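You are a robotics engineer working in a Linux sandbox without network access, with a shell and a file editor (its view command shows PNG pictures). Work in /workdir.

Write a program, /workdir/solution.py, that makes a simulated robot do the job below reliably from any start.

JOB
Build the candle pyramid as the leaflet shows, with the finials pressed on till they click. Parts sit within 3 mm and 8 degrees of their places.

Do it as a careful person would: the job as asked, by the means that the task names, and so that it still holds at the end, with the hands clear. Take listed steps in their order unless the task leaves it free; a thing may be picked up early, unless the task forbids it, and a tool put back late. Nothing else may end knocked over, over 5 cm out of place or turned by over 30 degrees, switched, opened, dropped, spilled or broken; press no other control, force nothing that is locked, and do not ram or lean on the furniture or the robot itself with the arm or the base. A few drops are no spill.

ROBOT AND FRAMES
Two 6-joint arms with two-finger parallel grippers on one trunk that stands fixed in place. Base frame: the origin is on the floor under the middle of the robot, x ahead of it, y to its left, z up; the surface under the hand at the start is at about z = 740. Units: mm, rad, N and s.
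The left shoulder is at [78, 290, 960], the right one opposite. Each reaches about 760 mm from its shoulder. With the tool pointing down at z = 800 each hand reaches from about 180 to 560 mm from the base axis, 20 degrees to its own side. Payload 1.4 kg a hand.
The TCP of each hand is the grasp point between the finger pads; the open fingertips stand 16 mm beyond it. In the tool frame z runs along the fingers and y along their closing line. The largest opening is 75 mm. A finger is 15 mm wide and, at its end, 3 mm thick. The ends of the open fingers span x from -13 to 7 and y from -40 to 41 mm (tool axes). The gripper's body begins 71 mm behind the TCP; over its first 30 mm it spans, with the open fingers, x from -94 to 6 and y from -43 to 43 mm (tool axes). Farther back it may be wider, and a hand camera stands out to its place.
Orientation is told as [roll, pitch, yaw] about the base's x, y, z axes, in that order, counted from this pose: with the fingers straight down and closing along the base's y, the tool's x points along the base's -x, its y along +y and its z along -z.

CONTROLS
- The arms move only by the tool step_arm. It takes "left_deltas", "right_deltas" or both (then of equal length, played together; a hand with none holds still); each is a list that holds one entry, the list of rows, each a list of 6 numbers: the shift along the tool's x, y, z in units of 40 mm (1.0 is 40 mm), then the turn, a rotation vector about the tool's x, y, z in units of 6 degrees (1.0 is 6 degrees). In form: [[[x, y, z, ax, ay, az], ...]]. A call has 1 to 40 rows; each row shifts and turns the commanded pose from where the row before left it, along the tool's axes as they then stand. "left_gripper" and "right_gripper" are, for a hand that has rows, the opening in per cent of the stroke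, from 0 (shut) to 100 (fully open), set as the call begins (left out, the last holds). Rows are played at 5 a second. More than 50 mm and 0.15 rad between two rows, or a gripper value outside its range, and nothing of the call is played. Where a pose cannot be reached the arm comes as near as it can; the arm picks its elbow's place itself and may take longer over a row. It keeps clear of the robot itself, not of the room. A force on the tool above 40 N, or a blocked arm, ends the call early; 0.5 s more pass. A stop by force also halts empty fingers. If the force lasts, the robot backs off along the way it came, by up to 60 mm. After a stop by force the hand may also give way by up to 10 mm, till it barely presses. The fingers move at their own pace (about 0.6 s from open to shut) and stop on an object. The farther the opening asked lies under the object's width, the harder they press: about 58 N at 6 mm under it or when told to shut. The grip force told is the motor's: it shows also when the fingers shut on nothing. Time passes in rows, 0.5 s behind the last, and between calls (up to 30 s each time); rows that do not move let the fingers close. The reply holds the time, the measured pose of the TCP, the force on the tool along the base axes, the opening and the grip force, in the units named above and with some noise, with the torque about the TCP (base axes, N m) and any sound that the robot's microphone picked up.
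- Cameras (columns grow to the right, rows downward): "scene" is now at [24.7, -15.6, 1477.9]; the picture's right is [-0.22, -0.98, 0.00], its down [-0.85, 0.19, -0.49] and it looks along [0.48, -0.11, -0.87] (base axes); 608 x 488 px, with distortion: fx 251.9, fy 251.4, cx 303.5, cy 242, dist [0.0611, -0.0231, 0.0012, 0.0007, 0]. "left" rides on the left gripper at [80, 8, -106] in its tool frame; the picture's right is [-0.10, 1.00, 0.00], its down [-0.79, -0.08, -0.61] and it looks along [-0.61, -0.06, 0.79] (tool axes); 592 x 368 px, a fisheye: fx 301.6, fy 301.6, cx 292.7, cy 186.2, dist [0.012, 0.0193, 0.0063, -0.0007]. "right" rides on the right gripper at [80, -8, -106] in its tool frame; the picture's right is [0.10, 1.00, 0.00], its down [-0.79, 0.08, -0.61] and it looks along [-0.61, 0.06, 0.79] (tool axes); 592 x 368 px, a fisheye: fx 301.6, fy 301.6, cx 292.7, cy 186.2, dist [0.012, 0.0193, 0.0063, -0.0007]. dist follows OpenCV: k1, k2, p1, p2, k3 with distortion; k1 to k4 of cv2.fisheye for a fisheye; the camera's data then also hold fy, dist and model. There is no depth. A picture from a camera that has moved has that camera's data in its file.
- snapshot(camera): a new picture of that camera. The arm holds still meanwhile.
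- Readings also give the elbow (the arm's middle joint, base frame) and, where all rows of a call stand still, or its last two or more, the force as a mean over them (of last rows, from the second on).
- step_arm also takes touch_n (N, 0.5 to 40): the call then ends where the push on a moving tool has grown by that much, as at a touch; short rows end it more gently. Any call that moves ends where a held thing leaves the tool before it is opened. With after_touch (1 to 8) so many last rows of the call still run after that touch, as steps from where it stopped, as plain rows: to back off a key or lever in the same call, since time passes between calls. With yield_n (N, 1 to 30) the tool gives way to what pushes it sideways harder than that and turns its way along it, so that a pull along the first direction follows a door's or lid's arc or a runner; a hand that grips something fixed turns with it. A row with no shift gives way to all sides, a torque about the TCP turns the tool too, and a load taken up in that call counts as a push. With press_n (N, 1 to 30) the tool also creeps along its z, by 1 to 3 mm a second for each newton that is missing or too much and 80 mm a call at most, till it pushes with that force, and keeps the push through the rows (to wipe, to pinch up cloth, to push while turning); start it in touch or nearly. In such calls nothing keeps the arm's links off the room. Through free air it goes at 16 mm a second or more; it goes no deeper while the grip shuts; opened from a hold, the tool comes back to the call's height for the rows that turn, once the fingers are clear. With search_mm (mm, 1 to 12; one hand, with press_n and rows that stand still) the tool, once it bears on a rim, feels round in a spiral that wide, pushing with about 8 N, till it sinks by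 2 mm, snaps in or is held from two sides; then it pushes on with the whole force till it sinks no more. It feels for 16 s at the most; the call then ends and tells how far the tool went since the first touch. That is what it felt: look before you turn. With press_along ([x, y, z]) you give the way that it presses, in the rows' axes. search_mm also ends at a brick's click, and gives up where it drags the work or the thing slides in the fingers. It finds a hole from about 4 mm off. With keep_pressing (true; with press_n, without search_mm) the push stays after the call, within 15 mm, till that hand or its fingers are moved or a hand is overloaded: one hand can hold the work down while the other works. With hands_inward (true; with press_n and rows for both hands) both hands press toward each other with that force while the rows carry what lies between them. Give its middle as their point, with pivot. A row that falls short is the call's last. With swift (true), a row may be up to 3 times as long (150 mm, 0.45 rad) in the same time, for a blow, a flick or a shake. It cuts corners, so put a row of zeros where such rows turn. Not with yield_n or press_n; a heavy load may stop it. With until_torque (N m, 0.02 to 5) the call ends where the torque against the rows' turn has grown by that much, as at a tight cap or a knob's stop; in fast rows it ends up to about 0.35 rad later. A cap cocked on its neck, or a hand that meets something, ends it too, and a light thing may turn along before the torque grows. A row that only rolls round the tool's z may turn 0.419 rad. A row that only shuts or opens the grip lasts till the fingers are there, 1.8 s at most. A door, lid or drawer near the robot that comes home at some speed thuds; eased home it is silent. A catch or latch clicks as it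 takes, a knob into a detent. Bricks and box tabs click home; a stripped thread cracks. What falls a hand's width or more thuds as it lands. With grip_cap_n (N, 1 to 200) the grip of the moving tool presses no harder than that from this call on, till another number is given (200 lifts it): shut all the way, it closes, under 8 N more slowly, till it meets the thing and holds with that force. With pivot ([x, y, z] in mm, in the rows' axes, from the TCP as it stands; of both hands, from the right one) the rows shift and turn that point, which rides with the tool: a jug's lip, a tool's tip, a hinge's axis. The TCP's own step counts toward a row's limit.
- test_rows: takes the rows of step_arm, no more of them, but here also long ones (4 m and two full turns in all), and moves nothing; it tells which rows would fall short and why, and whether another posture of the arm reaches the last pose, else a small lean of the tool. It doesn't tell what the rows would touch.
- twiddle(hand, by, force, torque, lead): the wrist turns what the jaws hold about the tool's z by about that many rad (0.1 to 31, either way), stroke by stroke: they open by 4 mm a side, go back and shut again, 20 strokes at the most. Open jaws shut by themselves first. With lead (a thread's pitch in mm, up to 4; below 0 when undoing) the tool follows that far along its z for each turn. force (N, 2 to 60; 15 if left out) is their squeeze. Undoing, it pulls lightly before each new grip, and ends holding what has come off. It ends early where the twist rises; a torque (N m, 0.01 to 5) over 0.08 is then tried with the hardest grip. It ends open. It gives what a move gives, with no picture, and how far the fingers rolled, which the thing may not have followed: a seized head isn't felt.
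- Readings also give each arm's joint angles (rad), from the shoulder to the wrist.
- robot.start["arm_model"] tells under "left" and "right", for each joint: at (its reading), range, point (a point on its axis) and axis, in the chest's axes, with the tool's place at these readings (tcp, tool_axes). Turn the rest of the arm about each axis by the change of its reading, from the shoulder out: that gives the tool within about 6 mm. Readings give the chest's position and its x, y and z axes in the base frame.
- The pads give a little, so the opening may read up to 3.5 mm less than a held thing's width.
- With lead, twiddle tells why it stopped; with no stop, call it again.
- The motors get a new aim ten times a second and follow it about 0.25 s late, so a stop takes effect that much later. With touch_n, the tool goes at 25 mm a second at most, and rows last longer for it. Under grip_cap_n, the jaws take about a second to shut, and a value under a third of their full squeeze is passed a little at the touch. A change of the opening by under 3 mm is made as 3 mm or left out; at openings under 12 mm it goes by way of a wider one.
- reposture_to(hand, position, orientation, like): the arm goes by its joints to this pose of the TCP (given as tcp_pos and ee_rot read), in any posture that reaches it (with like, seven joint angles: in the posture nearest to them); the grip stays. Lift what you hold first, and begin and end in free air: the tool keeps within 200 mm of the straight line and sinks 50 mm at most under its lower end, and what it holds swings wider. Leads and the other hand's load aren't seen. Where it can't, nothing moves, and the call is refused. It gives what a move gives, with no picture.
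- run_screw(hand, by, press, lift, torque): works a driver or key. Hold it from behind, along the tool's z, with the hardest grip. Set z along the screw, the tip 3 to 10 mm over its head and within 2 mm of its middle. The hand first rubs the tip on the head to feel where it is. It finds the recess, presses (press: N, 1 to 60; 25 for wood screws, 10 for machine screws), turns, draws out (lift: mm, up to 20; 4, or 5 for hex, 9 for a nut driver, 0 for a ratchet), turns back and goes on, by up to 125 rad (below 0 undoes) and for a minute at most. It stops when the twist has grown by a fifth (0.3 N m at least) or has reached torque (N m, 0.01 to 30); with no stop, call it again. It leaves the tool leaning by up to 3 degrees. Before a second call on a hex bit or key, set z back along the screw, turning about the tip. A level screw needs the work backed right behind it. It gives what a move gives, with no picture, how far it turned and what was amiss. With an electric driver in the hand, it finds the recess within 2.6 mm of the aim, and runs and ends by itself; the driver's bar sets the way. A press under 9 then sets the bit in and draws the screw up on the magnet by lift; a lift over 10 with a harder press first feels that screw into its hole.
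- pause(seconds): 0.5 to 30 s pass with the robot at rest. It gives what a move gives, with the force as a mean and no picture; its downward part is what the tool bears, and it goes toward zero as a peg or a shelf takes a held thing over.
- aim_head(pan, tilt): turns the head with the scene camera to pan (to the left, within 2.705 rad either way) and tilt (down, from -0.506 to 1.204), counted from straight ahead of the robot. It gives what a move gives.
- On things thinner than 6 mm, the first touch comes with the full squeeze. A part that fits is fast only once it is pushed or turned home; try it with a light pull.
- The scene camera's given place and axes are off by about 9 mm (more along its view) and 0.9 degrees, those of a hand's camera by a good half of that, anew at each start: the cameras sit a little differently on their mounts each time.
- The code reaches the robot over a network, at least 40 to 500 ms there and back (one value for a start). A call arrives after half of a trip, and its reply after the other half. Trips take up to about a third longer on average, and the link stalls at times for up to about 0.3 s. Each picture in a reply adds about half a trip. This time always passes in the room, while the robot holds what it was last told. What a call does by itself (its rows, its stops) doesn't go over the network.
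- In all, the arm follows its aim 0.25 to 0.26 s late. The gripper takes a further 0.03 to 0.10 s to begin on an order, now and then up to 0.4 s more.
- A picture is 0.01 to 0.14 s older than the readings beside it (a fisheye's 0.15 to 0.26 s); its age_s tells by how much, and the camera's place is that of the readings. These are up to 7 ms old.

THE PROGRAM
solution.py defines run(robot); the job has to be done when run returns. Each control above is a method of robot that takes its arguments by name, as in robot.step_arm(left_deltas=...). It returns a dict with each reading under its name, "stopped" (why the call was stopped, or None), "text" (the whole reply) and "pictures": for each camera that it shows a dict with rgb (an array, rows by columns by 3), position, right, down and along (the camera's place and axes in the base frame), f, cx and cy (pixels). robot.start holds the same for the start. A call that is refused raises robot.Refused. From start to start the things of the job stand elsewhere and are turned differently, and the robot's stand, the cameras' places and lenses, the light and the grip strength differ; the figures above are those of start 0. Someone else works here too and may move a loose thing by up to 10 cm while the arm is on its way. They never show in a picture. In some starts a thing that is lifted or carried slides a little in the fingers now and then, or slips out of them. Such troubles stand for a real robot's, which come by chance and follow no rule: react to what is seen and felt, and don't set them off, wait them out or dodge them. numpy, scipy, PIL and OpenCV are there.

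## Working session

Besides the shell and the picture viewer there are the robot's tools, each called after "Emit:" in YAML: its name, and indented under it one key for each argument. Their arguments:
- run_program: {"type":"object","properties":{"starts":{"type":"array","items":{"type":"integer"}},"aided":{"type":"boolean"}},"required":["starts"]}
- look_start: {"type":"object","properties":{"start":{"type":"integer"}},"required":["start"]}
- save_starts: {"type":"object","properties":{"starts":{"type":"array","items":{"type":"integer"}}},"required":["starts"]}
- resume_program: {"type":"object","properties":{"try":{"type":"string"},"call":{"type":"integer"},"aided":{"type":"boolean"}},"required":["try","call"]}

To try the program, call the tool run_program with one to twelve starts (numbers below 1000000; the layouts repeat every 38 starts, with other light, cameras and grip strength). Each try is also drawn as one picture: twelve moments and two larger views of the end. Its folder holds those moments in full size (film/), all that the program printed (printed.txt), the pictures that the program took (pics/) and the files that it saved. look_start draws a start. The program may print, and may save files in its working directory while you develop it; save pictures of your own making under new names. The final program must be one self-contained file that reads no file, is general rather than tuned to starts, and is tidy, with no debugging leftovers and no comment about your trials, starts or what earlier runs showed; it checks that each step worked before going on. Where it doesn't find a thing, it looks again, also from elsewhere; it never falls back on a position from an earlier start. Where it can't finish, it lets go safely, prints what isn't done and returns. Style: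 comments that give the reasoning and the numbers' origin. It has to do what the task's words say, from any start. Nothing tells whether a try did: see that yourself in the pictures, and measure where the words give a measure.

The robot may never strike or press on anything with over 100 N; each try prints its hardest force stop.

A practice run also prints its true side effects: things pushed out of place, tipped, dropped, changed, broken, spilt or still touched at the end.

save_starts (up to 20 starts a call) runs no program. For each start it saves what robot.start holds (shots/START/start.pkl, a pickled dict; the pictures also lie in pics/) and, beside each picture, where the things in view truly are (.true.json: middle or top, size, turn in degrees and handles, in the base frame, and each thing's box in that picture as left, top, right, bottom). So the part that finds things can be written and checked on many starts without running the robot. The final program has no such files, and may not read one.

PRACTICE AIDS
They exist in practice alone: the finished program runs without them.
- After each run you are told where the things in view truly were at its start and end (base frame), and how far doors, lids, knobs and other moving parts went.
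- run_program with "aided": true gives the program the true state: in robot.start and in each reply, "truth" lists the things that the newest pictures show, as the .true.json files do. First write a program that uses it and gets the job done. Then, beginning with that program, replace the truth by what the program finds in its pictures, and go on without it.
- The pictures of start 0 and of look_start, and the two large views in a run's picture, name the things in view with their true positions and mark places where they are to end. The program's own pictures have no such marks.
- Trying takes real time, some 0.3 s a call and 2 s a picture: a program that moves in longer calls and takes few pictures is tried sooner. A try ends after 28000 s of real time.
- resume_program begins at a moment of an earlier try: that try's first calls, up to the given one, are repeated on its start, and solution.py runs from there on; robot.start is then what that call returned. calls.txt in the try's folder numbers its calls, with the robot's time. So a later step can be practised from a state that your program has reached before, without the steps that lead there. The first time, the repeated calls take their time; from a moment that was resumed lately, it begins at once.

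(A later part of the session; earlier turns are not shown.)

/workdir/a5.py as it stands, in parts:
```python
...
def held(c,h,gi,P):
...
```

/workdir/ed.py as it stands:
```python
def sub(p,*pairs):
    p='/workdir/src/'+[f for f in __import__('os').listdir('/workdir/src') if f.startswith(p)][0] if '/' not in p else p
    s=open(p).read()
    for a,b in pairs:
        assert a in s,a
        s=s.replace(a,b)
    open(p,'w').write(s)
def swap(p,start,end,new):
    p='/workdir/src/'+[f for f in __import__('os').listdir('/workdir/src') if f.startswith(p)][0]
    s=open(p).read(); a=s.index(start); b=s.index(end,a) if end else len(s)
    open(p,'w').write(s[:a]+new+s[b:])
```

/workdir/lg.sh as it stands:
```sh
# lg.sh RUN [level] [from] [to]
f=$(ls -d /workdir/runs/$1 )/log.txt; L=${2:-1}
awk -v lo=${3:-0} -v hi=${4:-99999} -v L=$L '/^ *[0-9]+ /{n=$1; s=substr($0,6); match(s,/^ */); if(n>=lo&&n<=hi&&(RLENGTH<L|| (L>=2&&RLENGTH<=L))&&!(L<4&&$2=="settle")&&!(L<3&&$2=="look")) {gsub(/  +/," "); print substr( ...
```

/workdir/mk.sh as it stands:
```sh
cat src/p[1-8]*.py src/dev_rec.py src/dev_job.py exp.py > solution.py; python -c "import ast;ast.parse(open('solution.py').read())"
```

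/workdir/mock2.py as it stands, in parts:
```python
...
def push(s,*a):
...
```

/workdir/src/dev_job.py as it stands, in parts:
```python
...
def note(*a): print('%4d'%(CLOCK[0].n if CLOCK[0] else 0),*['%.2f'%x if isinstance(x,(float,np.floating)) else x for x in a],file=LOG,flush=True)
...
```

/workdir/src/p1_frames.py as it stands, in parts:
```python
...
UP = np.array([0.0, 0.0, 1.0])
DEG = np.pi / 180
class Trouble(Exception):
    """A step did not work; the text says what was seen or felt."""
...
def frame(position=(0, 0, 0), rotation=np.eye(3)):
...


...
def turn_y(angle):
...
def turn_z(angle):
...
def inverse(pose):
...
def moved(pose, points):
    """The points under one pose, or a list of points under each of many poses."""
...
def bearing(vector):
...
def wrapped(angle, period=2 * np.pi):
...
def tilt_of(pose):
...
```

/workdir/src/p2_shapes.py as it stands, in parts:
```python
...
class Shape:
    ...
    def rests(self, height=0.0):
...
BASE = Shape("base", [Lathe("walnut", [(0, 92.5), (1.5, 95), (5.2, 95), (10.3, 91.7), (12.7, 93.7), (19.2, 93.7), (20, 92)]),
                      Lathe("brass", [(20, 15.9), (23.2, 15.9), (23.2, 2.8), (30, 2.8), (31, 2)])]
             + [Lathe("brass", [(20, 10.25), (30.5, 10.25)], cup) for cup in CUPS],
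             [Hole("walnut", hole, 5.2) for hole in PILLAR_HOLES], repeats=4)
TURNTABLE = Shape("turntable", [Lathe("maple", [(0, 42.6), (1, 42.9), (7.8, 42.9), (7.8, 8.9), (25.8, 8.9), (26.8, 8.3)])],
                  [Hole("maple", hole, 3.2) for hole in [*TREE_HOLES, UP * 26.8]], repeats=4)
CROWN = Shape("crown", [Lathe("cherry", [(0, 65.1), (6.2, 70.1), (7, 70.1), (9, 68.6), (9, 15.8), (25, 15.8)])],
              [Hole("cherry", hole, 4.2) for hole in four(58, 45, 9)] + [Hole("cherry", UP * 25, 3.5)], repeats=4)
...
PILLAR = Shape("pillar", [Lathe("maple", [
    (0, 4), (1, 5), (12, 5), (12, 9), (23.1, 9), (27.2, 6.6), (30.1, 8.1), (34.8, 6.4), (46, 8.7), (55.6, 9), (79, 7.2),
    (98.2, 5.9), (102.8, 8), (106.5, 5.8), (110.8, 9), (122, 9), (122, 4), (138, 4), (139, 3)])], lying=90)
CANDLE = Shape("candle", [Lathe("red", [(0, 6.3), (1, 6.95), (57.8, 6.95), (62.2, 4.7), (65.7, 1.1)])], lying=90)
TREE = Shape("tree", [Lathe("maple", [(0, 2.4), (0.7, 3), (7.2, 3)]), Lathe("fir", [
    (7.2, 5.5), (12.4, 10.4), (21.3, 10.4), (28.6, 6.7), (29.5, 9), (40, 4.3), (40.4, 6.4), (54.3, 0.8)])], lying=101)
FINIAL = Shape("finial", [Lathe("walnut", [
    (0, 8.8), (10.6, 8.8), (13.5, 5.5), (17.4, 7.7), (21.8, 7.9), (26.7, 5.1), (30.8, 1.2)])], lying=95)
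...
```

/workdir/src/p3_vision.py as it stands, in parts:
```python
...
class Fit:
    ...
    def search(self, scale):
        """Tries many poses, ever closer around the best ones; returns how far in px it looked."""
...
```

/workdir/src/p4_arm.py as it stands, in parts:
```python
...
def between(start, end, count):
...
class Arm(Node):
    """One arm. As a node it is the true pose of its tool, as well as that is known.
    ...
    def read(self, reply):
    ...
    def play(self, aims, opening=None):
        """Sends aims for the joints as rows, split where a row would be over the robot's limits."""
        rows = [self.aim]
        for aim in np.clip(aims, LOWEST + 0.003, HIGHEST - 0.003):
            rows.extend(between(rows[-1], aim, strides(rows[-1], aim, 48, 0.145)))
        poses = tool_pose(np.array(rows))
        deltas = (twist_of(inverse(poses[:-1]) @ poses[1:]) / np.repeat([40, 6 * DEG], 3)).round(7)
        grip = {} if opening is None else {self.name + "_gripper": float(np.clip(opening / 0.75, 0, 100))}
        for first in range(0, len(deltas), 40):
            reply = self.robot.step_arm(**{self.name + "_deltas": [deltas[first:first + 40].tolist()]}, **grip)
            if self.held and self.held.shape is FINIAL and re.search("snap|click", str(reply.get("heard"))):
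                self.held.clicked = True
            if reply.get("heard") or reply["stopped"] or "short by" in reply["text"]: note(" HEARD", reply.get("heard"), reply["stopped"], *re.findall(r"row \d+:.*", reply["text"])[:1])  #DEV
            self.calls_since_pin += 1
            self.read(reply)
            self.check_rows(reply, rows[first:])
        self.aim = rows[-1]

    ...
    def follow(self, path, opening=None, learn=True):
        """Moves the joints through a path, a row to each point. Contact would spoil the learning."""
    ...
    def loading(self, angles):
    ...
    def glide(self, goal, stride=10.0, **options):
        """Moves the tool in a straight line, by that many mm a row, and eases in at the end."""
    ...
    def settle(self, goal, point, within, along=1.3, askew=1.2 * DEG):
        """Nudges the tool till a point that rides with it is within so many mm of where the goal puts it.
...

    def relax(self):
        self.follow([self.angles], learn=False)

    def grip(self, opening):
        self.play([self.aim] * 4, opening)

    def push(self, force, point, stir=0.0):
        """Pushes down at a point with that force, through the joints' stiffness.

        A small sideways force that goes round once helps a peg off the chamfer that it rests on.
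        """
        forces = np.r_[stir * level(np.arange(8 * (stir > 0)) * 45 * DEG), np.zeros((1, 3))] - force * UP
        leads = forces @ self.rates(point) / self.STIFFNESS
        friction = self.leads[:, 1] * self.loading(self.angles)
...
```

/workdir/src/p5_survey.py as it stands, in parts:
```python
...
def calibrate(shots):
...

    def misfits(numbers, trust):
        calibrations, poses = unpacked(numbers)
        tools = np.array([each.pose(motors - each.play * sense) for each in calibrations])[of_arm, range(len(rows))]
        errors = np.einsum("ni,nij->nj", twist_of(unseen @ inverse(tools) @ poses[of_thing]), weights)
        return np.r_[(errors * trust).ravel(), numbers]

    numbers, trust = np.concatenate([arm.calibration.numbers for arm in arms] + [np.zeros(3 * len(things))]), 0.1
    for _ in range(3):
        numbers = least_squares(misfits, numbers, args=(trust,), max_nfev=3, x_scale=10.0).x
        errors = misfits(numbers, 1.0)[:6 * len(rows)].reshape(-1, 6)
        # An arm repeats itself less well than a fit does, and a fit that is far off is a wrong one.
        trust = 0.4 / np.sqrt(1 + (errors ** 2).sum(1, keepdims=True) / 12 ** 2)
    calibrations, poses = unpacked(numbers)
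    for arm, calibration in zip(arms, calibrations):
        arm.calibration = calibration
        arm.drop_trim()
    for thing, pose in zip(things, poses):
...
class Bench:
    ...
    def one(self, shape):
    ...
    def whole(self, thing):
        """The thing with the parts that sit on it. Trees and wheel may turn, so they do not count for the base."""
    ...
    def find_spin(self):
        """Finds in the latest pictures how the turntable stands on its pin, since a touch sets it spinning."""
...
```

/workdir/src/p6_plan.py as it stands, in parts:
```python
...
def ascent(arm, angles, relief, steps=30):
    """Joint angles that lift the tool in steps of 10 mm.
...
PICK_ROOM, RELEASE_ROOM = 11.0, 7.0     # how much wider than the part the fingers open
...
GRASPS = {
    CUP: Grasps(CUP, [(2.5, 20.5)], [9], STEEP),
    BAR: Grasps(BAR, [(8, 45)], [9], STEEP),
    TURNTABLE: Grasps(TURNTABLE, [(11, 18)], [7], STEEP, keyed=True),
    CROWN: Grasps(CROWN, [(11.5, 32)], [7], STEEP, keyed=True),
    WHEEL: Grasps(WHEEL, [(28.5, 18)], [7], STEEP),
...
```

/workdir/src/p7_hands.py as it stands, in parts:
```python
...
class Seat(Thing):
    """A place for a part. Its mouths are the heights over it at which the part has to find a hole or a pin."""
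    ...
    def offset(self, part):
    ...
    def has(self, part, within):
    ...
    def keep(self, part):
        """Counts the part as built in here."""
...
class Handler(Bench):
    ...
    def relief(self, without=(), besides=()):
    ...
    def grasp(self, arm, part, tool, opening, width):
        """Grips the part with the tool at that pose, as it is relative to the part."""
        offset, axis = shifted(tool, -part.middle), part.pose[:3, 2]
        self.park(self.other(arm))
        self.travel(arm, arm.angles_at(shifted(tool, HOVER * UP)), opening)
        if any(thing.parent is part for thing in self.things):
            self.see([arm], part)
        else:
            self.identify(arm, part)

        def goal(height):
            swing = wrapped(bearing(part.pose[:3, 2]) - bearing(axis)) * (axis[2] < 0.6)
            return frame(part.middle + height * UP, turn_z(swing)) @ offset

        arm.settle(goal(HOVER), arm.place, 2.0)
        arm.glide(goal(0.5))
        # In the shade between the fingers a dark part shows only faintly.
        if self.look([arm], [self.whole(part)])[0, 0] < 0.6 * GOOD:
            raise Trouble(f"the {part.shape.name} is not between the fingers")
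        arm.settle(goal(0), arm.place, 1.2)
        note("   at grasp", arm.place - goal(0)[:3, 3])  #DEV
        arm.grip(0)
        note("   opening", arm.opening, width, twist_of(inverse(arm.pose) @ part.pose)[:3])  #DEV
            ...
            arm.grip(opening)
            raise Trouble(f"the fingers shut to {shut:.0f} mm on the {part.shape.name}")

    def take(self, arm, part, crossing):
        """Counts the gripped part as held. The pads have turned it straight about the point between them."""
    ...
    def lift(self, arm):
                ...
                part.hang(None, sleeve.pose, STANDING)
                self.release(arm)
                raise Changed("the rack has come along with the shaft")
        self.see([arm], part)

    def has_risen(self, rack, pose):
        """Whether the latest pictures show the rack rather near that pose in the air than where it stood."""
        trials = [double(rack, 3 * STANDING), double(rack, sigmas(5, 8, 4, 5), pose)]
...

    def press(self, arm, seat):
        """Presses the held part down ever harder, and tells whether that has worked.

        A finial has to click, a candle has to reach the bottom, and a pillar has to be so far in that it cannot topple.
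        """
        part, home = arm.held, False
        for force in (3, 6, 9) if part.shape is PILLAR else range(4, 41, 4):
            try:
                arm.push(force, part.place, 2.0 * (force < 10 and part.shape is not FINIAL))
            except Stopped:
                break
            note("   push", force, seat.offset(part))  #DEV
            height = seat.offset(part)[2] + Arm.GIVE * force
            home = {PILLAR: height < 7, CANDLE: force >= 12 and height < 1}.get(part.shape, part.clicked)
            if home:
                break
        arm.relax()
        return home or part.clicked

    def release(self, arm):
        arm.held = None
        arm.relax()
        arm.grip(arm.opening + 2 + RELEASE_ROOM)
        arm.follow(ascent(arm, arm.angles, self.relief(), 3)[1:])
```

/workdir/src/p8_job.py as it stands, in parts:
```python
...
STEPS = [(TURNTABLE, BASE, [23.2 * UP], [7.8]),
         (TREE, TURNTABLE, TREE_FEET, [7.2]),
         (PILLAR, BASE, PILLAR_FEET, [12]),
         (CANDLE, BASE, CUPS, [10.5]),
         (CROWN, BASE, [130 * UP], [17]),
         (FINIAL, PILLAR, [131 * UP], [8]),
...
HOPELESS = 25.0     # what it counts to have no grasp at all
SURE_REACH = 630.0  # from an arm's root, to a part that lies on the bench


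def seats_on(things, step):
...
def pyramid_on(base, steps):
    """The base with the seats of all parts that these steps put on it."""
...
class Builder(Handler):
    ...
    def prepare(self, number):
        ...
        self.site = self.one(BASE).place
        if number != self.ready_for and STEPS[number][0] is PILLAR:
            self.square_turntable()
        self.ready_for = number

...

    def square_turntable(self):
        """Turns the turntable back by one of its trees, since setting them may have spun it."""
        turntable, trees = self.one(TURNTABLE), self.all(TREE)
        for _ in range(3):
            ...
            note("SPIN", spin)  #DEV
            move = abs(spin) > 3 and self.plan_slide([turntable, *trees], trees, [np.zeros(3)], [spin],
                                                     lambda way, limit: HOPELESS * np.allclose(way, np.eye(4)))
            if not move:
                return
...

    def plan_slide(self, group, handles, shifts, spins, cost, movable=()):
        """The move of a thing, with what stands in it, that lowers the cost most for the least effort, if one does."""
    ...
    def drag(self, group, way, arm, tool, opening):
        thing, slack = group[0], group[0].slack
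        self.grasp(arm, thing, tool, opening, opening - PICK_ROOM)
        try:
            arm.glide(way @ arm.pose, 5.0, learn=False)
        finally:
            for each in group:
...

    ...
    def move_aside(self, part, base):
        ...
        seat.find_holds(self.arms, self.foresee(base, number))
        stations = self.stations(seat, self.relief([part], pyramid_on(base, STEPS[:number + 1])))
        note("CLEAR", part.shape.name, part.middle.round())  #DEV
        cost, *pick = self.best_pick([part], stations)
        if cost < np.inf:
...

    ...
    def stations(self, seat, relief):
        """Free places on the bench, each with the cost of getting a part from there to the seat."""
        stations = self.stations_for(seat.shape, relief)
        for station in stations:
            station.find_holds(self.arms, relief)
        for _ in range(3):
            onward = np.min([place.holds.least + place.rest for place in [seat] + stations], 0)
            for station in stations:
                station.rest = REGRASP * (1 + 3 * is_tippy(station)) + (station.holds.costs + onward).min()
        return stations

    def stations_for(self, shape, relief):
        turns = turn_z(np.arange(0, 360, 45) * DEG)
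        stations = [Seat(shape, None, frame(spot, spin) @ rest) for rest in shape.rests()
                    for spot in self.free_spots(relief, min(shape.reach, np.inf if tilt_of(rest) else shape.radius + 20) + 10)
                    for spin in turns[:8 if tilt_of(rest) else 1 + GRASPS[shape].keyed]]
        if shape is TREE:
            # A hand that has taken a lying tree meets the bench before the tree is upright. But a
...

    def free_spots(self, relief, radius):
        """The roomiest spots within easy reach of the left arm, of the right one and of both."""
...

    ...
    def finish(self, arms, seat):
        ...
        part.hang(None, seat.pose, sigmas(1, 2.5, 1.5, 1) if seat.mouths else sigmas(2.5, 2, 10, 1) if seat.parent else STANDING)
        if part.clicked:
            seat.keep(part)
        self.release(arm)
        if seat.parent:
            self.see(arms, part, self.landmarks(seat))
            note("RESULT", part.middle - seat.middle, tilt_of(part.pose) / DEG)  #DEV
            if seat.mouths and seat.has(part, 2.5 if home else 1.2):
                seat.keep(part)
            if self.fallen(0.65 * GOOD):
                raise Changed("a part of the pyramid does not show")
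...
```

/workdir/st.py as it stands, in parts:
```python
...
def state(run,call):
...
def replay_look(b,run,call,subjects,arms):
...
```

```bash
cd /workdir && for r in 044_start84 041_start44 036_start20; do echo == $r; n=$(grep -n "pop" runs/$r/log.txt | head -1 | cut -d: -f1); sed -n "$((n-12)),$((n+8))p" runs/$r/log.txt | cut -c1-150; done; grep -h HEARD runs/04[1-4]*/log.txt | sed 's/^ *[0-9]* *//' | cut -c1-40 | sort | uniq -c | sort -rn | head -12
```

```text
== 044_start84
1172   look 163 lo86 va91 ba62 cr65 pi73 fi66 | ba56 cr29 pi70 fi87 arm [0.1 0.3 0.5]
1172    miss [ 0.33 -0.5 ] h 7.35 [ 0.1   0.31 -0.  ]
1173    dipped [-1.53 -0.68 -5.4 ]
1175   look 164 lo87 va89 ba62 cr60 pi69 fi63 | ba60 cr27 pi85 fi76 arm [-0.   0.5  0.2]
1175    seen [-0.44 -0.34 -6.28]
1176    push 4 [-0.89 -0.84  0.17]
1177    push 8 [-1.38 -1.04 -0.72]
1178    push 12 [-1.7  -0.88 -1.56]
1179    push 16 [-2.18 -1.2  -2.27]
1180    push 20 [-3.43 -1.62 -4.09]
1181    push 24 [-3.86 -3.04 -7.13]
1182  HEARD snap stopped in row 4 (right hand): the arm was blocked (hand on something outside); the commanded pose is now the measured one
1183  HEARD pop None
1188   look 165 lo88 va91 ba61 cr62 pi65 fi60 | ba55 cr30 pi57 fi56 arm [ 0.6 -0.8 -0.9]
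1188 RESULT [ 0.13 -0.12  0.54] 0.70
1188   fallen tr42 tr42 tr42 tr42 pi42 pi42 pi56 pi42 ca42 ca42 ca42 ca42
1189 CHECKPOINT finial t=2529 cpu=597 mem=355
1189 FETCH finial for [470.17 -45.5  880.01] cost 16.89
1189   pick [652.52  77.8  748.41] tilt 95 left 7.67 [ 0.72 -0.26 -0.64]
1191   pin right [-1.36 -0.05  1.27 -3.33 -0.55  1.6 ] None
1194   look 166 fi61 arm [-1. -2. -3.]
== 041_start44
1065     settle 6 [0.15 0.23 0.64] [-0.04 -0.09 -0.28]
1067   look 153 va90 wi94 ba61 cr77 pi62 fi72 | ba64 cr58 pi65 fi80 arm [-0.1 -0.1 -0.2]
1067    miss [-0.19 -0.06] h 5.02 [ 0.07 -0.18 -0.  ]
1068    dipped [-0.64  0.93 -5.62]
1070   look 154 va92 wi93 ba59 cr76 pi74 fi63 | ba65 cr59 pi75 fi69 arm [-0.1  0.2 -0.3]
1070    seen [-0.77  0.37 -6.31]
1071    push 4 [-1.98  0.04 -1.16]
1072    push 8 [-3.66 -0.54 -3.12]
1073    push 12 [-4.31 -0.08 -4.67]
1074    push 16 [-4.56 -0.63 -5.89]
1075  HEARD snap None
1075    push 20 [-5.01  0.14 -8.89]
1076  HEARD pop None
1081   look 155 va91 wi95 ba63 cr78 pi71 fi70 | ba60 cr61 pi64 fi67 arm [-0.2  0.6  0.2]
1081 RESULT [-0.01  0.03  0.44] 0.49
1081   fallen tr42 tr42 tr42 tr42 pi42 pi42 pi42 pi42 ca42 ca42 ca88 ca42
1082 CHECKPOINT finial t=2148 cpu=290 mem=325
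1082 FETCH fan shaft for [482.29 -42.22 770.69] cost 1.95
1082   pick [ 299.52 -189.91  824.99] tilt 1 right 1.01 [ 0.44  0.47 -0.76]
1086     settle 1 [-1.49  1.14  1.41] [ 0.32  0.62 -0.27]
1088   look 156 lo93 ba74 fa58 arm [-1.2 -0.6  0.5]
== 036_start20
 994    miss [0.08 0.15] h 5.18 [-0.28  0.44  0.  ]
 995    dipped [ 1.92 -1.95  1.63]
 996    dipped [ 1.49 -2.45 -2.63]
 998   look 162 va89 lo82 ba46 cr75 fi49 | lo78 ba63 cr57 pi57 fi50 arm [ 0.1 -0.3 -0.2]
 998    seen [ 2.41 -1.72 -2.54]
 999    push 4 [ 0.61 -1.21  1.88]
1000    push 8 [ 0.   -1.79 -0.07]
1001    push 12 [-0.14 -3.7  -1.21]
1002    push 16 [-1.04 -4.1  -2.17]
1003    push 20 [-2.26 -4.65 -7.66]
1004  HEARD snap None
1004    push 24 [ -2.96  -4.39 -12.64]
1005  HEARD pop None
1010   look 163 va89 lo81 ba54 cr79 pi67 fi69 | lo82 ba61 cr57 pi58 fi43 arm [-0.3  0.2  0.8]
1010 RESULT [ 0.07 -0.03  0.1 ] 0.88
1010   fallen tr42 tr58 tr42 tr65 pi60 pi42 pi42 pi62 ca42 ca42 ca42 ca96 fi82 fi78 fi81 fi71
1011 CHECKPOINT finial t=2402 cpu=284 mem=336
1011 FETCH fan shaft for [483.16 -46.61 770.23] cost 2.03
1011   pick [ 251.91 -185.64  825.  ] tilt 1 left 1.04 [-0.01 -0.76 -0.65]
1015     settle 1 [ 0.69 -1.41  0.99] [ 0.68  0.62 -0.46]
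1017   look 164 fa79 arm [0.9 0.8 2.8]
     80 HEARD snap None
      3 HEARD snap stopped in row 4 (right hand)
      2 HEARD pop None
      2 HEARD None stopped in row 4 (left hand):
      1 HEARD thud, thud, thud None
      1 HEARD None stopped in row 9 (left hand):
      1 HEARD None stopped in row 7 (left hand):
      1 HEARD None stopped in row 6 (right hand)
      1 HEARD None stopped in row 5 (left hand):
      1 HEARD None stopped in row 4 (right hand)
      1 HEARD None stopped in row 1 (left hand):
      1 HEARD None None row 8: the arm would mee
```

```bash
cd /workdir && nproc; n=$(grep -n "HEARD None stopped" runs/044_start86/log.txt | head -1 | cut -d: -f1); sed -n "$((n-4)),$((n+6))p" runs/044_start86/log.txt | cut -c1-260; c=$(sed -n "${n}p" runs/044_start86/log.txt | awk '{print $1}'); python tr.py 044_start86 0 $((c-1)) $((c+2)) | cut -c1-200;  python tr.py 044_start86 1 $((c-1)) $((c+2)) | cut -c1-200
```

```text
2
 206     settle 1 [-0.86 -0.34 -0.12] [ 0.01 -0.79  0.72]
 208   look 31  arm [0. 0. 0.]
 209     settle 1 [0.61 0.26 0.55] [0.28 0.13 0.08]
 209    at grasp [-0.61 -0.26 -0.55]
 210  HEARD None stopped in row 1 (left hand): the force on the tool passed its limit at 40 N (the readings are from after the stop); the commanded pose is now the measured one
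 210 TROUBLE the left arm stopped: stopped in row 1 (left hand): the force on the tool passed its limit at 40 N (the readings are from after the stop); the commanded pose is now the measured one
 212   pin left [-5.33  0.37  0.01 -0.7  -1.01  0.02] None
 213 FETCH tree for [406.99  13.48 764.94] cost 14.94
 213   pick [192.89 188.84 767.21] tilt 0 left 7.59 [ 0.08 -0.01 -1.  ]
 214  HEARD thud, thud, thud None
 214     settle 0 [ 1.22 -0.72  1.01] [-0.15 -0.17 -0.28]
leads [[0, -2, -5, 5, 0, -2], [14, 25, 14, 17, 21, 14]] sense [ 1 -1 -1 -1 -1  1]
q [-0.58  0.04  2.63  0.39 -0.05 -0.82] scatter [3.34 3.65 2.92 3.8  1.52 3.34]
209  5 dq    0    0    0    0    0    0 | lead    4   11   -2   -5   10    7 | p [0.0, 0.0, 0.0]
210  4 dq   -3  -18  -10   14    5    1 | lead    7   11    8  -19    5    6 | p [2.4, -3.2, 4.8]
211 13 dq    7 -258 -258  497    3    3 | lead   -4  -26  -17   25    7    3 | p [9.0, -6.2, 105.5]
leads [[0, -11, 8, -8, -1, -1], [14, 27, 23, 24, 23, 17]] sense [ 1 -1 -1 -1  1 -1]
```

```bash
cd /workdir && bash lg.sh 044_start83 3 330 600 | grep -v "look\|pin\|fallen" | cut -c1-130 | head -120
```

```text
 332 observer [-88.61 330.69 72.77] 0.32 282 32
 344 miss [-1.26 -0.05] h 7.98 [ 0.27 -0.2 0. ]
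 350 observer [-364.25 210.3 89.4 ] 0.12 274 47
 356 miss [2.42 0.29] h 2.90 [ 0.06 -1.35 0. ]
 364 miss [-0.29 0.08] h 7.44 [ 0.37 -1.52 0. ]
 365 dipped [-0.15 -0.4 -0.16]
 366 dipped [-0.15 -0.4 -0.16]
 368 seen [ 0.98 0.57 -0.18]
 376 observer [-108.86 406.27 89.4 ] 0.22 282 29
 382 miss [ 0.8 -0.42] h 3.54 [ 0.38 0.58 -0. ]
 389 observer [-337.5 194.86 181.73] 0.23 281 28
 393 miss [-0.39 0.65] h 6.70 [0.75 1.5 0. ]
 398 observer [-108.86 406.27 89.4 ] 0.23 288 26
 403 miss [-0.4 -0.91] h 6.69 [ 0.1 0.26 -0. ]
 408 observer [-337.5 194.86 181.73] 0.19 281 27
 412 miss [-0. 0.41] h 6.45 [ 0.65 -0.22 -0. ]
 413 dipped [-0.19 0.38 -0.62]
 414 dipped [ 0. 0.5 -0.52]
 416 seen [ 0.75 0.21 -0.63]
 422 observer [-108.86 406.27 89.4 ] 0.27 286 22
 426 miss [-0.04 0.25] h 3.79 [0.52 0.35 0. ]
 427 dipped [ 0.1 -0.15 -0.75]
 428 dipped [ 0.21 0.04 -0.54]
 430 seen [ 0.65 0.22 -0.59]
 435 observer [-85.25 318.18 276.4 ] 0.07 287 46
 439 miss [-0.54 0.95] h 4.02 [0.06 0.61 0. ]
 442 observer [-108.86 406.27 89.4 ] 0.09 288 42
 446 miss [-1.28 0.41] h 4.57 [ 0.52 1.68 -0. ]
 452 observer [-194.86 337.5 181.73] 0.08 288 42
 456 miss [ 0.15 -0.55] h 5.25 [-0.53 -0.12 0. ]
 457 dipped [-0.04 -0.8 -0.78]
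 458 dipped [-0.45 -0.94 -1.7 ]
 460 seen [ 0.21 -0.28 -1.5 ]
 465 RESULT [-0.04 -0.05 0.09] 0.37
 467 CHECKPOINT tree t=1167 cpu=619 mem=367
 467 FETCH tree for [569.07 -5.76 765.79] cost 4.16
 467 pick [ 358.05 -148.13 767.16] tilt 0 left 2.61 [ 0.82 0. -0.57]
 479 at grasp [ 0.15 -0.46 -0.75]
 480 opening 19.20 21 [19.63 0.67 23.04]
 482 deliver SEAT [567.3 -8.26 792.21] 1.22 [ 0.35 -0.75 -0.57]
 488 observer [-190.6 -110.04 46.78] 0.75 492 6
 502 observer [-342.35 0. 72.77] 0.27 471 123
 506 miss [-0.26 0.73] h 4.80 [0.19 0.36 0. ]
 509 miss [-0.25 -0.91] h 6.14 [-0.53 -0.11 0. ]
 518 miss [ 0.83 -0.4 ] h 5.85 [-0.33 -0.78 -0. ]
 521 observer [ -56.96 -212.58 46.78] 0.60 470 65
 529 miss [-0.38 0.7 ] h 4.88 [ 0.51 0.11 -0. ]
 532 miss [-0.43 0.34] h 5.70 [ 0.41 0.29 -0. ]
 533 dipped [-1.59 1.04 -3.55]
 535 seen [-0.36 0.28 -3.63]
 540 RESULT [-0.35 -0.17 0.25] 1.11
 542 CHECKPOINT tree t=1327 cpu=633 mem=367
 542 FETCH tree for [561.96 -49.29 765.03] cost 21.62
 542 pick [555.09 -86.3 779.27] tilt 66 right 7.07 [ 0.34 0.23 -0.91]
 547 TROUBLE the tree lies otherwise than it seemed
 548 FETCH tree for [561.86 -49.47 764.78] cost 27.41
 548 pick [536.27 -84.39 772.58] tilt 119 right 5.88 [ 0.26 0.27 -0.93]
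 561 at grasp [-0.61 -0.56 -1.14]
 562 opening 20.10 21 [17.25 -6.72 -4.82]
 564 deliver station [ 484. -300. 749.28] 5.74 [ 0.06 -0.48 -0.87]
 578 FETCH tree for [560.5 -49.84 764.66] cost 10.73
 578 pick [ 484. -300. 749.28] tilt 101 right 1.94 [ 0. 0.52 -0.86]
 582 TROUBLE the tree is not where it was seen
```

```bash
cd /workdir && bash lg.sh 044_start83 3 60 332 | grep -v "look\|pin\|miss\|observer\|dipped\|seen \|at grasp\|base move" | cut -c1-150 | head -70; grep -n "fallen\|find tree" runs/044_start83/log.txt | sed -n 1,22p | cut -c1-150
```

```text
 72 opening 20.10 20.50 [-45.2 39.92 71.04]
 77 base now [601.41 -55.6 740.49] 34.93
 77 CLEAR tree [484. -8. 767.]
 77 pick [484.09 -7.69 767.15] tilt 0 left 0.95 [ 0.47 -0.17 -0.87]
 86 opening 19.20 21 [13.86 0.42 30.87]
 88 deliver station [549. 11.41 791.43] 0.93 [ 0.76 -0.14 -0.63]
 107 RESULT [ 6.1 3.36 -3.28] 11.69
 107 fallen
 109 CLEAR tree [555. 14. 788.]
 109 pick [555.4 13.69 788.47] tilt 12 left 1.46 [ 0.16 -0.71 -0.69]
 118 opening 19.50 21 [15.73 0.3 28.34]
 120 deliver station [550.72 11.58 791.64] 0.94 [ 0.81 -0.16 -0.57]
 139 RESULT [11.7 -3.58 -3.79] 11.49
 139 fallen
 140 CLEAR tree [562. 6. 788.]
 140 pick [561.77 5.95 787.85] tilt 11 left 1.15 [ 0.71 -0.25 -0.66]
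 150 opening 19.20 21 [22.45 -0.22 19.41]
 152 deliver station [565.28 7.43 791.69] 1.11 [ 0.59 -0.26 -0.76]
 171 RESULT [-8.35 1.54 -2.9 ] 0.97
 171 fallen
 173 CLEAR tree [557. 8. 789.]
 173 pick [557.18 8.43 788.72] tilt 1 right 1.08 [ 0.61 0.56 -0.56]
 184 opening 19.20 21 [22.95 -0.02 21.12]
 186 deliver station [544.86 -98.81 791.4 ] 1.03 [ 0.4 0.46 -0.79]
 205 RESULT [ 10.38 12.89 -12.26] 66.04
 205 fallen
 219 opening 20.10 20.50 [ 12.96 -78.98 41.64]
 224 base now [585.48 -32.16 740.56] 44.93
 224 FETCH turntable for [585.57 -32.22 763.76] cost 2.12
 224 pick [ 472.77 -275.79 753.4 ] tilt 0 right 1.01 [ 0.69 -0.16 -0.71]
 235 opening 16.40 18 [15.94 -0.12 22.56]
 237 deliver SEAT [585.69 -30.85 777.06] 0.97 [ 0.58 0.41 -0.71]
 260 lowered [1.09 0.63 5.91]
 265 RESULT [-0.34 -0.45 0.23] 0.40
 265 fallen
 266 CHECKPOINT turntable t=802 cpu=572 mem=367
 266 FETCH tree for [607.84 -9.08 764.36] cost 2.55
 266 pick [335.62 -60.82 767.17] tilt 0 right 1.18 [ 0.66 0.39 -0.64]
 282 opening 19.20 21 [21.63 0.03 23.86]
 284 deliver SEAT [605.51 -9.7 791.72] 1.27 [ 0.55 0.53 -0.64]
 313 RESULT [ 0.08 -0.09 0.48] 0.62
 313 fallen tr77
 314 CHECKPOINT tree t=895 cpu=580 mem=367
 314 FETCH tree for [606.69 -51.89 764.43] cost 4.52
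 314 pick [ 486.01 -196.4 767.15] tilt 0 right 1.58 [ 0.28 0.77 -0.57]
 323 opening 19.20 21 [21.37 0.21 20.47]
 325 deliver SEAT [606.95 -51.61 791.57] 2.86 [ 0.79 -0.22 -0.57]
13:  45   find tree 0.74/0.66@[484, -8, 767] 0.68/0.67@[336, -61, 767] 0.68/0.61@[486, -196, 767] 0.62/0.64@[358, -148, 767]
63: 107   fallen
88: 139   fallen
112: 171   fallen
135: 205   fallen
175: 265   fallen
202: 313   fallen tr77
305: 465   fallen tr83 tr71
350: 540   fallen tr74 tr60 tr74
380: 622   fallen tr84 tr86 tr87
381: 622   find tree 0.29/0.00@[599, -56, 792] 0.00/0.00@[607, -14, 792]
382: 622   find tree 0.78/0.00@[599, -56, 796] 0.74/0.00@[599, -56, 795]
383: 622   find tree 0.58/0.67@[528, -271, 749]
419: 671   fallen tr72 tr83 tr78
452: 724   fallen tr71 tr79 tr73 tr79
507: 810   fallen tr83 tr74 tr85 tr81 pi84
539: 868   fallen tr78 tr78 tr59 tr82 pi83 pi84
577: 924   fallen tr60 tr42 tr74 tr66 pi76 pi77 pi84
606: 969   fallen tr80 tr76 tr87 tr71 pi83 pi87 pi81 pi75
641:1035   fallen tr67 tr42 tr76 tr59 pi77 pi76 pi72 pi69 ca91
675:1094   fallen tr42 tr56 tr70 tr68 pi85 pi86 pi84 pi78 ca92 ca94
708:1141   fallen tr59 tr70 tr79 tr69 pi85 pi90 pi69 pi80 ca93 ca42 ca94
```

```bash
cd /workdir && cp -r src tmp/src_bak8 && sed -n 222,284p src/p2*.py && grep -n "^def measure" -A32 src/p3*.py
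```

```text
LONG_RACK = Shape("long rack", [box("beech", (-22.6, 22.6), (-118.5, 118.5), (0, 25))], repeats=2)
LEAFLET = Shape("leaflet", [Block("paper", [(x + back, y, z) for x, z in ((0, 0), (111, 275)) for y in (-210, 210)
                                            for back in (0, 3)])], repeats=1)
CUP = Shape("cup", [Lathe("brass", [(0, 10.25), (10.5, 10.25)])])
BAR = Shape("bar", [box("beech", (-15, 15), (-22.6, 22.6), (0, 25))], repeats=2)
SLEEVE = Shape("sleeve", [Lathe("brass", [(25, 5), (51, 5)])])


def finger(side):
    """A finger with its pad at y = 0: cross-sections from its tip on, and the web behind them."""
    cuts = np.array([[(6.8, 0, 16), (6.8, 2.6, 16), (-4.2, 0, 16), (-4.2, 2.6, 16)],
                     [(6.7, 0.8, -10.6), (6.7, 7.5, -10.6), (-17.5, 0, 1.6), (-17.5, 7, 1.6)],
                     [(7, 1, -52.4), (7, 22.5, -47.1), (-48.5, 2.2, -32.7), (-48.5, 15, -32.7)],
                     [(7, 1, -70), (8.3, 25, -70), (-48, 1, -70), (-48, 25, -70)]]) * [1, side, 1]
    web = np.array([(-93, 3, -49), (-93, 14, -49), (-94, 3, -70), (-94, 25, -70)]) * [1, side, 1]
    return ([Block("hand", np.r_[cuts[k], cuts[k + 1]], [range(4 * (k > 0)), range(4, 8)]) for k in range(3)]
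            + [Block("hand", np.r_[cuts[2, 2:], cuts[3, 2:], web], [range(4)])])


FINGERS = [Shape("finger", finger(side)) for side in (-1, 1)]
PALM = Shape("palm", [box("hand", (-97, 9), (-48, 48), (-90, -61))])
# What a hand's own camera does not see: the gripper's end block and motor, the camera and its stalk.
WRIST = Shape("wrist", [box("hand", (-97, -72), (-30, 30), (-110, -90)), Lathe("hand", [(-200, 31), (-90, 31)], (-44, 0)),
                        box("hand", (74, 100), (-21, 21), (-131, -105)), box("hand", (-15, 74), (-16, 16), (-131, -115))])
# The robot's own plate, and the pedestal on it that an arm stands on.
PLATE_FRONT, PLATE_TOP = 151, 850
PEDESTAL = Shape("pedestal", [Lathe("hand", [(0, 62), (245, 62)])])
PLATE = Shape("piece of plate", [box("hand", (0, PLATE_FRONT + 6), (-50, 50), (0, PLATE_TOP + 6 - TABLE))])


class Thing(Node):
    members = ()    # the things that it stands for, if it is an assembly
    foot = None     # where it sits on its parent, once it is part of the pyramid
    clicked = False

    def __init__(self, shape, local, slack, parent=None):
        super().__init__(local, slack, parent)
        self.shape = shape

    def reseat(self):
        """Takes back what looks have shifted a seated part by, since its fit does not let it wander."""
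        if self.foot is not None:
            self.local = frame(self.foot, turn_z(bearing(self.local[:3, 0]) * (self.shape in (TURNTABLE, WHEEL))))

    @property
    def middle(self):
        return moved(self.pose, self.shape.middle)

    @property
    def top(self):
        return moved(self.pose, self.shape.skin)[:, 2].max()


@functools.lru_cache(8)
def joined(carrier, parts):
    """One thing for a carrier and the turned parts that stand in it, so that all their edges count together."""
    own, into = carrier.shape, inverse(carrier.pose)
    solids = [solid.shifted(moved(into, part.place)) for part in parts for solid in part.shape.solids]
    whole = Thing(Shape(own.name, own.solids + solids, own.holes), np.eye(4), FIXED, carrier)
    whole.members = carrier, *parts
    return whole


269:def measure(pairs, others):
270-    """Fits each (view, thing) pair in turn and lets all nodes that they hang on take up the misfit.
271-
272-    This is a Kalman filter over the nodes' slack. It returns the fits; poor ones change nothing.
273-    """
274-    nodes = list(dict.fromkeys(node for view, thing in pairs for node in view.chain() + thing.chain()))
275-    covariance = np.diag(np.ravel([node.slack for node in nodes]) ** 2)
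276-    fits = []
277-    for view, thing in pairs:
278-        into = inverse(thing.pose)
279-        rates = np.hstack([adjoint(into @ node.slack_frame()) * ((node in thing.chain()) - (node in view.chain()))
280-                           for node in nodes])
281-        spread = rates @ covariance @ rates.T
282-        fit = Fit(view, thing.shape, inverse(into @ view.pose), spread, screens_of(view, thing, others))
283-        fits.append(fit)
284-        if fit.quality > GOOD:
285-            gain = covariance @ rates.T @ np.linalg.inv(np.eye(6) + fit.information @ spread)
286-            steps = gain @ (fit.information @ twist_of(inverse(fit.guess) @ fit.pose) + fit.pull)
287-            covariance = covariance - gain @ fit.information @ rates @ covariance
288-            covariance = (covariance + covariance.T) / 2
289-            for node, step in zip(nodes, steps.reshape(-1, 6)):
290-                node.adjust(step)
291-    return fits
292-
293-
294-GRID_STEP = 4.0
295-GRID = np.stack(np.meshgrid(np.arange(120, 900, GRID_STEP), np.arange(-520, 580, GRID_STEP), TABLE, indexing="ij"), -1)[:, :, 0]
296-
297-
298-def probes(shape, pose):
299-    """Points in a posed shape and points beside it, as rows of (point, number of its colour, weight)."""
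300-    random, count = np.random.default_rng(0), max(40, int(shape.reach))
301-    points = random.uniform(shape.skin.min(0), shape.skin.max(0), (40 * count, 3))
```

```bash
cd /workdir && cat > tmp/e63.py <<'EOF'
import sys; sys.path.insert(0,'/workdir')
from ed import *
sub('p2',("    clicked = False\n","    clicked, presses = False, 0\n"))
sub('p4',('''            if self.held and self.held.shape is FINIAL and re.search("snap|click", str(reply.get("heard"))):
                self.held.clicked = True
''','''            for sound in re.findall("snap|click|pop", str(reply.get("heard"))):
                if self.held and self.held.shape is FINIAL:
                    self.held.clicked = sound != "pop"  # with a pop it comes off again
'''),
('''    def relax(self):
        self.follow([self.angles], learn=False)

    def grip(self, opening):
        self.play([self.aim] * 4, opening)
''','''    def relax(self):
        """Takes back a push, slowly, lest the arm springs up. After a stop the robot has done so itself."""
        if np.any(self.aim != self.motors):
            hold = self.leads[:, 1] * self.loading(self.angles) * self.HOLD * self.sense
            self.play(between(self.aim, self.angles + self.leads[:, 0] + hold, 6))

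    def grip(self, opening):
        """Moves the fingers. A jolt as they touch may stop the call halfway, so it is then given again."""
        for _ in range(3):
            with contextlib.suppress(Stopped):
                return self.play([self.aim] * 4, opening)
        raise Trouble(f"the {self.name} hand is caught")
'''))
swap('p7','    def press(self, arm, seat):',None,'''    def press(self, arm, seat):
        """Presses the held part down ever harder, and tells whether that has worked.

        A finial has to click, a candle has to reach the bottom, and a pillar has to be so far in that it cannot topple.
        """
        part, home = arm.held, False
        # Over 20 N the wrist bends so far that it can prise a finial off again, so a new grasp is tried first.
        most = min(20 + 8 * part.presses, 40) if part.shape is FINIAL else 40
        part.presses += 1
        with contextlib.suppress(Stopped):
            for force in (3, 6, 9) if part.shape is PILLAR else range(4, most + 1, 4):
                arm.push(force, part.place, 2.0 * (force < 10 and part.shape is not FINIAL))
                note("   push", force, seat.offset(part))  #DEV
                height = seat.offset(part)[2] + Arm.GIVE * force
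                home = {PILLAR: height < 7, CANDLE: force >= 12 and height < 1}.get(part.shape, part.clicked)
                if home:
                    break
        home = home or part.clicked
        arm.relax()
        return home

    def release(self, arm):
        try:
            with contextlib.suppress(Stopped):
                arm.relax()
            arm.grip(arm.opening + 2 + RELEASE_ROOM)
        finally:
            arm.held = None
        arm.follow(ascent(arm, arm.angles, self.relief(), 3)[1:])
''')
sub('p7',('''        """Grips the part with the tool at that pose, as it is relative to the part."""
''','''        """Grips the part with the tool at that pose, as it is relative to the part. Gives the pose aimed at in the end."""
'''),
('''            raise Trouble(f"the fingers shut to {shut:.0f} mm on the {part.shape.name}")
''','''            raise Trouble(f"the fingers shut to {shut:.0f} mm on the {part.shape.name}")
        return goal(0)
'''))
sub('p8',('''        if number != self.ready_for and STEPS[number][0] is PILLAR:
            self.square_turntable()
''','''        if number != self.ready_for and STEPS[number][0] in (PILLAR, CANDLE, CROWN):
            # Once the pillars stand, a hand reaches in between them only where the spin nears its limit.
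            self.square_turntable(3 if STEPS[number][0] is PILLAR else 5)
'''),
('''    def square_turntable(self):
        """Turns the turntable back by one of its trees, since setting them may have spun it."""
''','''    def square_turntable(self, within):
        """Turns the turntable back by one of its trees, to within so many degrees, since any touch spins it."""
'''),
('''        for _ in range(3):
            spin = -wrapped''','''        for attempt in range(5):
            spin = -wrapped'''),
('''            move = abs(spin) > 3 and self.plan_slide([turntable, *trees], trees, [np.zeros(3)], [spin],
                                                     lambda way, limit: HOPELESS * np.allclose(way, np.eye(4)))
''','''            move = abs(spin) > within + attempt / 2 and self.plan_slide(
                [turntable, *trees], trees, [np.zeros(3)], [spin], lambda way, limit: HOPELESS * np.allclose(way, np.eye(4)))
'''),
('''        self.grasp(arm, thing, tool, opening, opening - PICK_ROOM)
        try:
            arm.glide(way @ arm.pose, 5.0, learn=False)
''','''        aim = self.grasp(arm, thing, tool, opening, opening - PICK_ROOM)
        # The pads have already drawn the thing to the middle between them.
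        goal = way @ arm.pose @ frame(moved(inverse(arm.pose), aim[:3, 3]) * [0, 1, 0])
        try:
            arm.glide(goal, 5.0, learn=False)
            if thing.shape is TURNTABLE:    # a millimetre at a tree is two degrees
                arm.settle(goal, arm.place, 0.5)
'''),
('''        stations = self.stations(seat, self.relief([part], pyramid_on(base, STEPS[:number + 1])))
''','''        stations = self.stations(seat, self.relief([part], pyramid_on(base, STEPS[:number + 1])))
        stations = [station for station in stations if not station.parent]
'''),
('''        stations = self.stations_for(seat.shape, relief)
        for station in stations:
            station.find_holds''','''        stations = self.stations_for(seat.shape, relief)
        if seat.shape is TREE:
            # A hand that has taken a lying tree meets the bench before the tree is upright. But a
            # candle cup takes the tree's foot at a slant, and there it can be taken anew.
            stations += [Seat(TREE, self.one(BASE), frame(cup + 10 * UP, spin @ turn_y(20 * DEG)) @ frame(-5 * UP))
                         for cup in CUPS for spin in EIGHTHS]
        for station in stations:
            station.find_holds'''),
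('''SURE_REACH = 630.0  # from an arm's root, to a part that lies on the bench
''','''SURE_REACH = 630.0  # from an arm's root, to a part that lies on the bench
EIGHTHS = turn_z(np.arange(0, 360, 45) * DEG)
'''),
('''        if part.clicked:
            seat.keep(part)
        self.release(arm)
''','''        try:
            self.release(arm)
        finally:
            if part.clicked:
                seat.keep(part)
'''),
('''            if seat.mouths and seat.has(part, 2.5 if home else 1.2):
                seat.keep(part)
''','''            within = 2.5 if home else 1.2
            if part.shape is FINIAL:
                # It counts by its click, short of which it stands over 1 mm proud. If it is lower
                # and a second press makes no sound either, its click has gone unheard.
                within = 0.8 * (part.presses > 1 and not home)
            if seat.mouths and seat.has(part, within):
                seat.keep(part)
            if part.shape in (PILLAR, CANDLE):
                self.find_spin()
'''))
swap('p8','    def stations_for(self','    def free_spots(','''    def stations_for(self, shape, relief):
        return [Seat(shape, None, frame(spot, spin) @ rest) for rest in shape.rests()
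                for spot in self.free_spots(relief, min(shape.reach, np.inf if tilt_of(rest) else shape.radius + 20) + 10)
                for spin in EIGHTHS[:8 if tilt_of(rest) else 1 + GRASPS[shape].keyed]]

''')
EOF
python tmp/e63.py && cat st.py | head -60; cat tmp/x3.py
```

```text
"""state(run, call): the last checkpoint before that call, with arms set to the readings at that call."""
import os; os.environ['OMP_NUM_THREADS']='1'; os.environ['OPENBLAS_NUM_THREADS']='1'
import sys,pickle,glob,json
os.makedirs('/workdir/tmp/w',exist_ok=True); os.chdir('/workdir/tmp/w')
exec(compile(open('/workdir/solution.py').read(),'/workdir/solution.py','exec'))
src=open('/workdir/d2.py').read(); exec(src[src.index('def rec('):src.index('class Replay')]); exec(src[src.index('def overlay('):src.index('KIND=')])
_C={}
def state(run,call):
    if run not in _C: _C[run]=rec(run)
    d,L=_C[run]; n=max(k for k in(int(f.split('state')[-1][:-4]) for f in glob.glob(d+'/state*.pkl')) if k<=call)
    b=Unpick(open(f'{d}/state{n}.pkl','rb')).load(); setto(b,L,call); return b,L
def setto(b,L,call):
    for a in b.arms: a.trim=np.eye(4); a.read(next(r for _,_,r in L[call::-1] if a.name+'_joint angles' in r))
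def truth(L,call,word):
    return [(t['centre'],t['tilt']) for t in next(r['truth'] for _,_,r in L[call::-1] if r.get('truth')) if word in t['name']]
def pics(run,calls,crop=None,w=750):
    d,L=_C.get(run) or rec(run); ims=[]
    for c in calls:
        c=next(i for i in range(c,len(L)) if L[i][0]=='snapshot'); cam=L[c][1]['camera']; im=cv2.imread(L[c][2]['pictures'][cam]['file'])
        im=(np.clip((im/255.)**.75*1.15,0,1)*255).astype(np.uint8); im=im if cam=='scene' else im[::-1,::-1]
        im=cv2.resize(im,(w,w*368//592),interpolation=cv2.INTER_CUBIC); cv2.putText(im,'%d %s'%(c,cam),(5,18),0,.6,(0,255,255),2); ims.append(im)
    ims+=[0*ims[0]]*(len(ims)%2*(len(ims)>1)); cv2.imwrite('/workdir/tmp/a.png',np.vstack([np.hstack(ims[k:k+2]) for k in range(0,len(ims),2)]))
import re
def commanded(L,a):
    """call -> joint aims of its rows, by adding up the rows"""
    P=tool_pose(a.motors_in(L[0][2])); out={}
    for i,(n,k,r) in enumerate(L):
        if a.name+'_deltas' not in k: continue
        m=re.search(r'row (\d+):[^)]*short by ([\d.]+) mm and ([\d.]+) rad',r['text']); out[i]=[]
        for j,row in enumerate(k[a.name+'_deltas'][0]):
            row=np.array(row)*np.repeat([40,6*DEG],3)
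            if m and j+1==int(m[1]): P=P@twist(row*(1-float(m[2])/np.linalg.norm(row[:3]))); out[i]+=[tool_angles(P)]*2; break
            P=P@twist(row); out[i].append(tool_angles(P))
        if r['stopped']: P=tool_pose(a.motors_in(r))
    return out
def replay_look(b,run,call,subjects,arms):
    d,L=_C[run]; setto(b,L,call)
    if not hasattr(b,'casts'): b.casts=old_casts(d+'/x')
    def picture(cam):
        c=next(i for i in range(call,0,-1) if L[i][0]=='snapshot' and L[i][1]['camera']==cam)
        return dict(with_rgb(d,L[c][2])['pictures'][cam],bench=b.casts[cam])
    b.picture=picture; return b.look(arms,subjects)
exec(open('/workdir/st.py').read())
import glob
for f in sorted(glob.glob('/workdir/runs/04[14]_start*')):
    run=f.split('/')[-1]; d,L=rec(run); last=None; out=[]
    marks=[(int(l.split()[0]),l.split()[2][:2]) for l in open(f+'/log.txt') if 'CHECKPOINT' in l]
    for i,(n,k,r) in enumerate(L):
        T={t['name']:t for t in r.get('truth') or []}
        if 'pyramid base' in T and 'maple turntable' in T and T['maple turntable']['centre'][2]>770:
            key=[k for k in T['pyramid base'] if 'turn' in k or 'yaw' in k][0]
            s=(T['maple turntable'][key]-T['pyramid base'][key]+45)%90-45
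            ph=next((m for c,m in marks if c>=i),'end')
            if (last is None or abs(s-last)>=2 or (ph=='pi' and lph!='pi')): out.append('%d%s:%d'%(i,ph,s)); last=s
            lph=ph
    print(run,' '.join(o for o in out if 'tu' not in o and 'tr' not in o))
```

```bash
cd /workdir && bash mk.sh && cat > tmp/x9.py <<'EOF'
exec(open('/workdir/st.py').read())
def seen(*a): pass
for run in sys.argv[1:]:
    lines=open(f'/workdir/runs/{run}/log.txt').read().split('\n'); out=[]; res=None; t0=time.time()
    for l in lines:
        w=l.split()
        if 'RESULT' in l: res=int(w[0])
        if 'CHECKPOINT' in l and w[2] in('pillar','candle','corner','red','beech') or 'CHECKPOINT' in l and ('pillar' in l or 'candle' in l):
            b,L=state(run,int(w[0])); tt=b.one(TURNTABLE)
            cams=[L[i][1]['camera'] for i in (res-1,res) if L[i][0]=='snapshot']
            arms=[next(a for a in b.arms if a.name==c) for c in cams]
            replay_look(b,run,res,[b.whole(b.one(BASE))],arms)
            f=lambda: wrapped(bearing(tt.local[:3,0]),90*DEG)/DEG
            s0=f(); b.find_spin(); s1=f()
            T=next(T for T in ({t['name']:t for t in r.get('truth') or []} for _,_,r in L[res::-1]) if 'pyramid base' in T and 'maple turntable' in T)
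            key=[k for k in T['pyramid base'] if 'turn' in k or 'yaw' in k][0]
            s=(T['maple turntable'][key]-T['pyramid base'][key]+45)%90-45
            out.append('%.0f>%.0f(%.0f)'%(s0,s1,s))
    print(run,' '.join(out),'%.0fs'%(time.time()-t0),flush=True)
EOF
(timeout 550 python tmp/x9.py 044_start104 044_start84 044_start75 044_start76 044_start79 &  timeout 550 python tmp/x9.py 044_start83 044_start90 044_start98 044_start100 044_start107 044_start110; wait) 2>&1 | tail -14
```

```text
044_start104 -2>-2(-2) -2>-2(-1) -2>-7(-7) -2>-7(-7) -2>-7(-7) -2>-7(-7) -2>-7(-7) -2>-7(-7) 30s
044_start83 -1>-0(-1) -1>-0(-1) -1>-1(-1) -1>-1(-1) -1>-0(0) -1>-0(0) -1>-0(0) -1>-1(0) 30s
044_start84 -4>-4(-4) -4>-4(-4) -4>-4(-4) -4>-4(-4) -4>-4(-4) -4>-4(-4) -4>-4(-4) -4>-4(-4) 30s
044_start90 -2>-2(-2) -2>-2(-2) -2>-2(-2) -2>-2(-2) -2>-2(-2) -2>-2(-2) -2>-2(-2) -2>-2(-2) 33s
044_start75 -4>-4(-4) -4>-4(-4) -4>-4(-4) -4>-3(-4) -4>-3(-4) -4>-3(-4) -4>-4(-4) -4>-3(-3) 28s
044_start98 -2>-2(-2) -2>-2(-2) -2>-2(-2) -2>-2(-2) -2>-2(-1) -2>-2(-1) -2>-2(-1) -2>-1(-1) 33s
044_start76 -1>-1(0) -1>1(0) -1>-0(0) -1>-0(0) -1>-0(0) -1>0(0) -1>-0(0) -1>-0(-1) 29s
044_start100 1>1(1) 1>1(1) 1>1(1) 1>1(1) 1>1(1) 1>1(1) 1>1(1) 1>1(1) 31s
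044_start79 2>2(2) 2>2(2) 2>1(2) 2>2(2) 2>2(1) 2>2(1) 2>2(2) 2>2(2) 30s
044_start107 -3>-2(-2) -3>-2(-2) -3>-2(-2) -3>-3(-2) -3>-3(-2) -3>-2(-2) -3>-3(-3) -3>-3(-2) 31s
044_start110 1>1(1) 1>1(1) 1>1(1) 1>1(1) 1>1(1) 1>1(1) 1>1(1) 1>1(2) 32s
```

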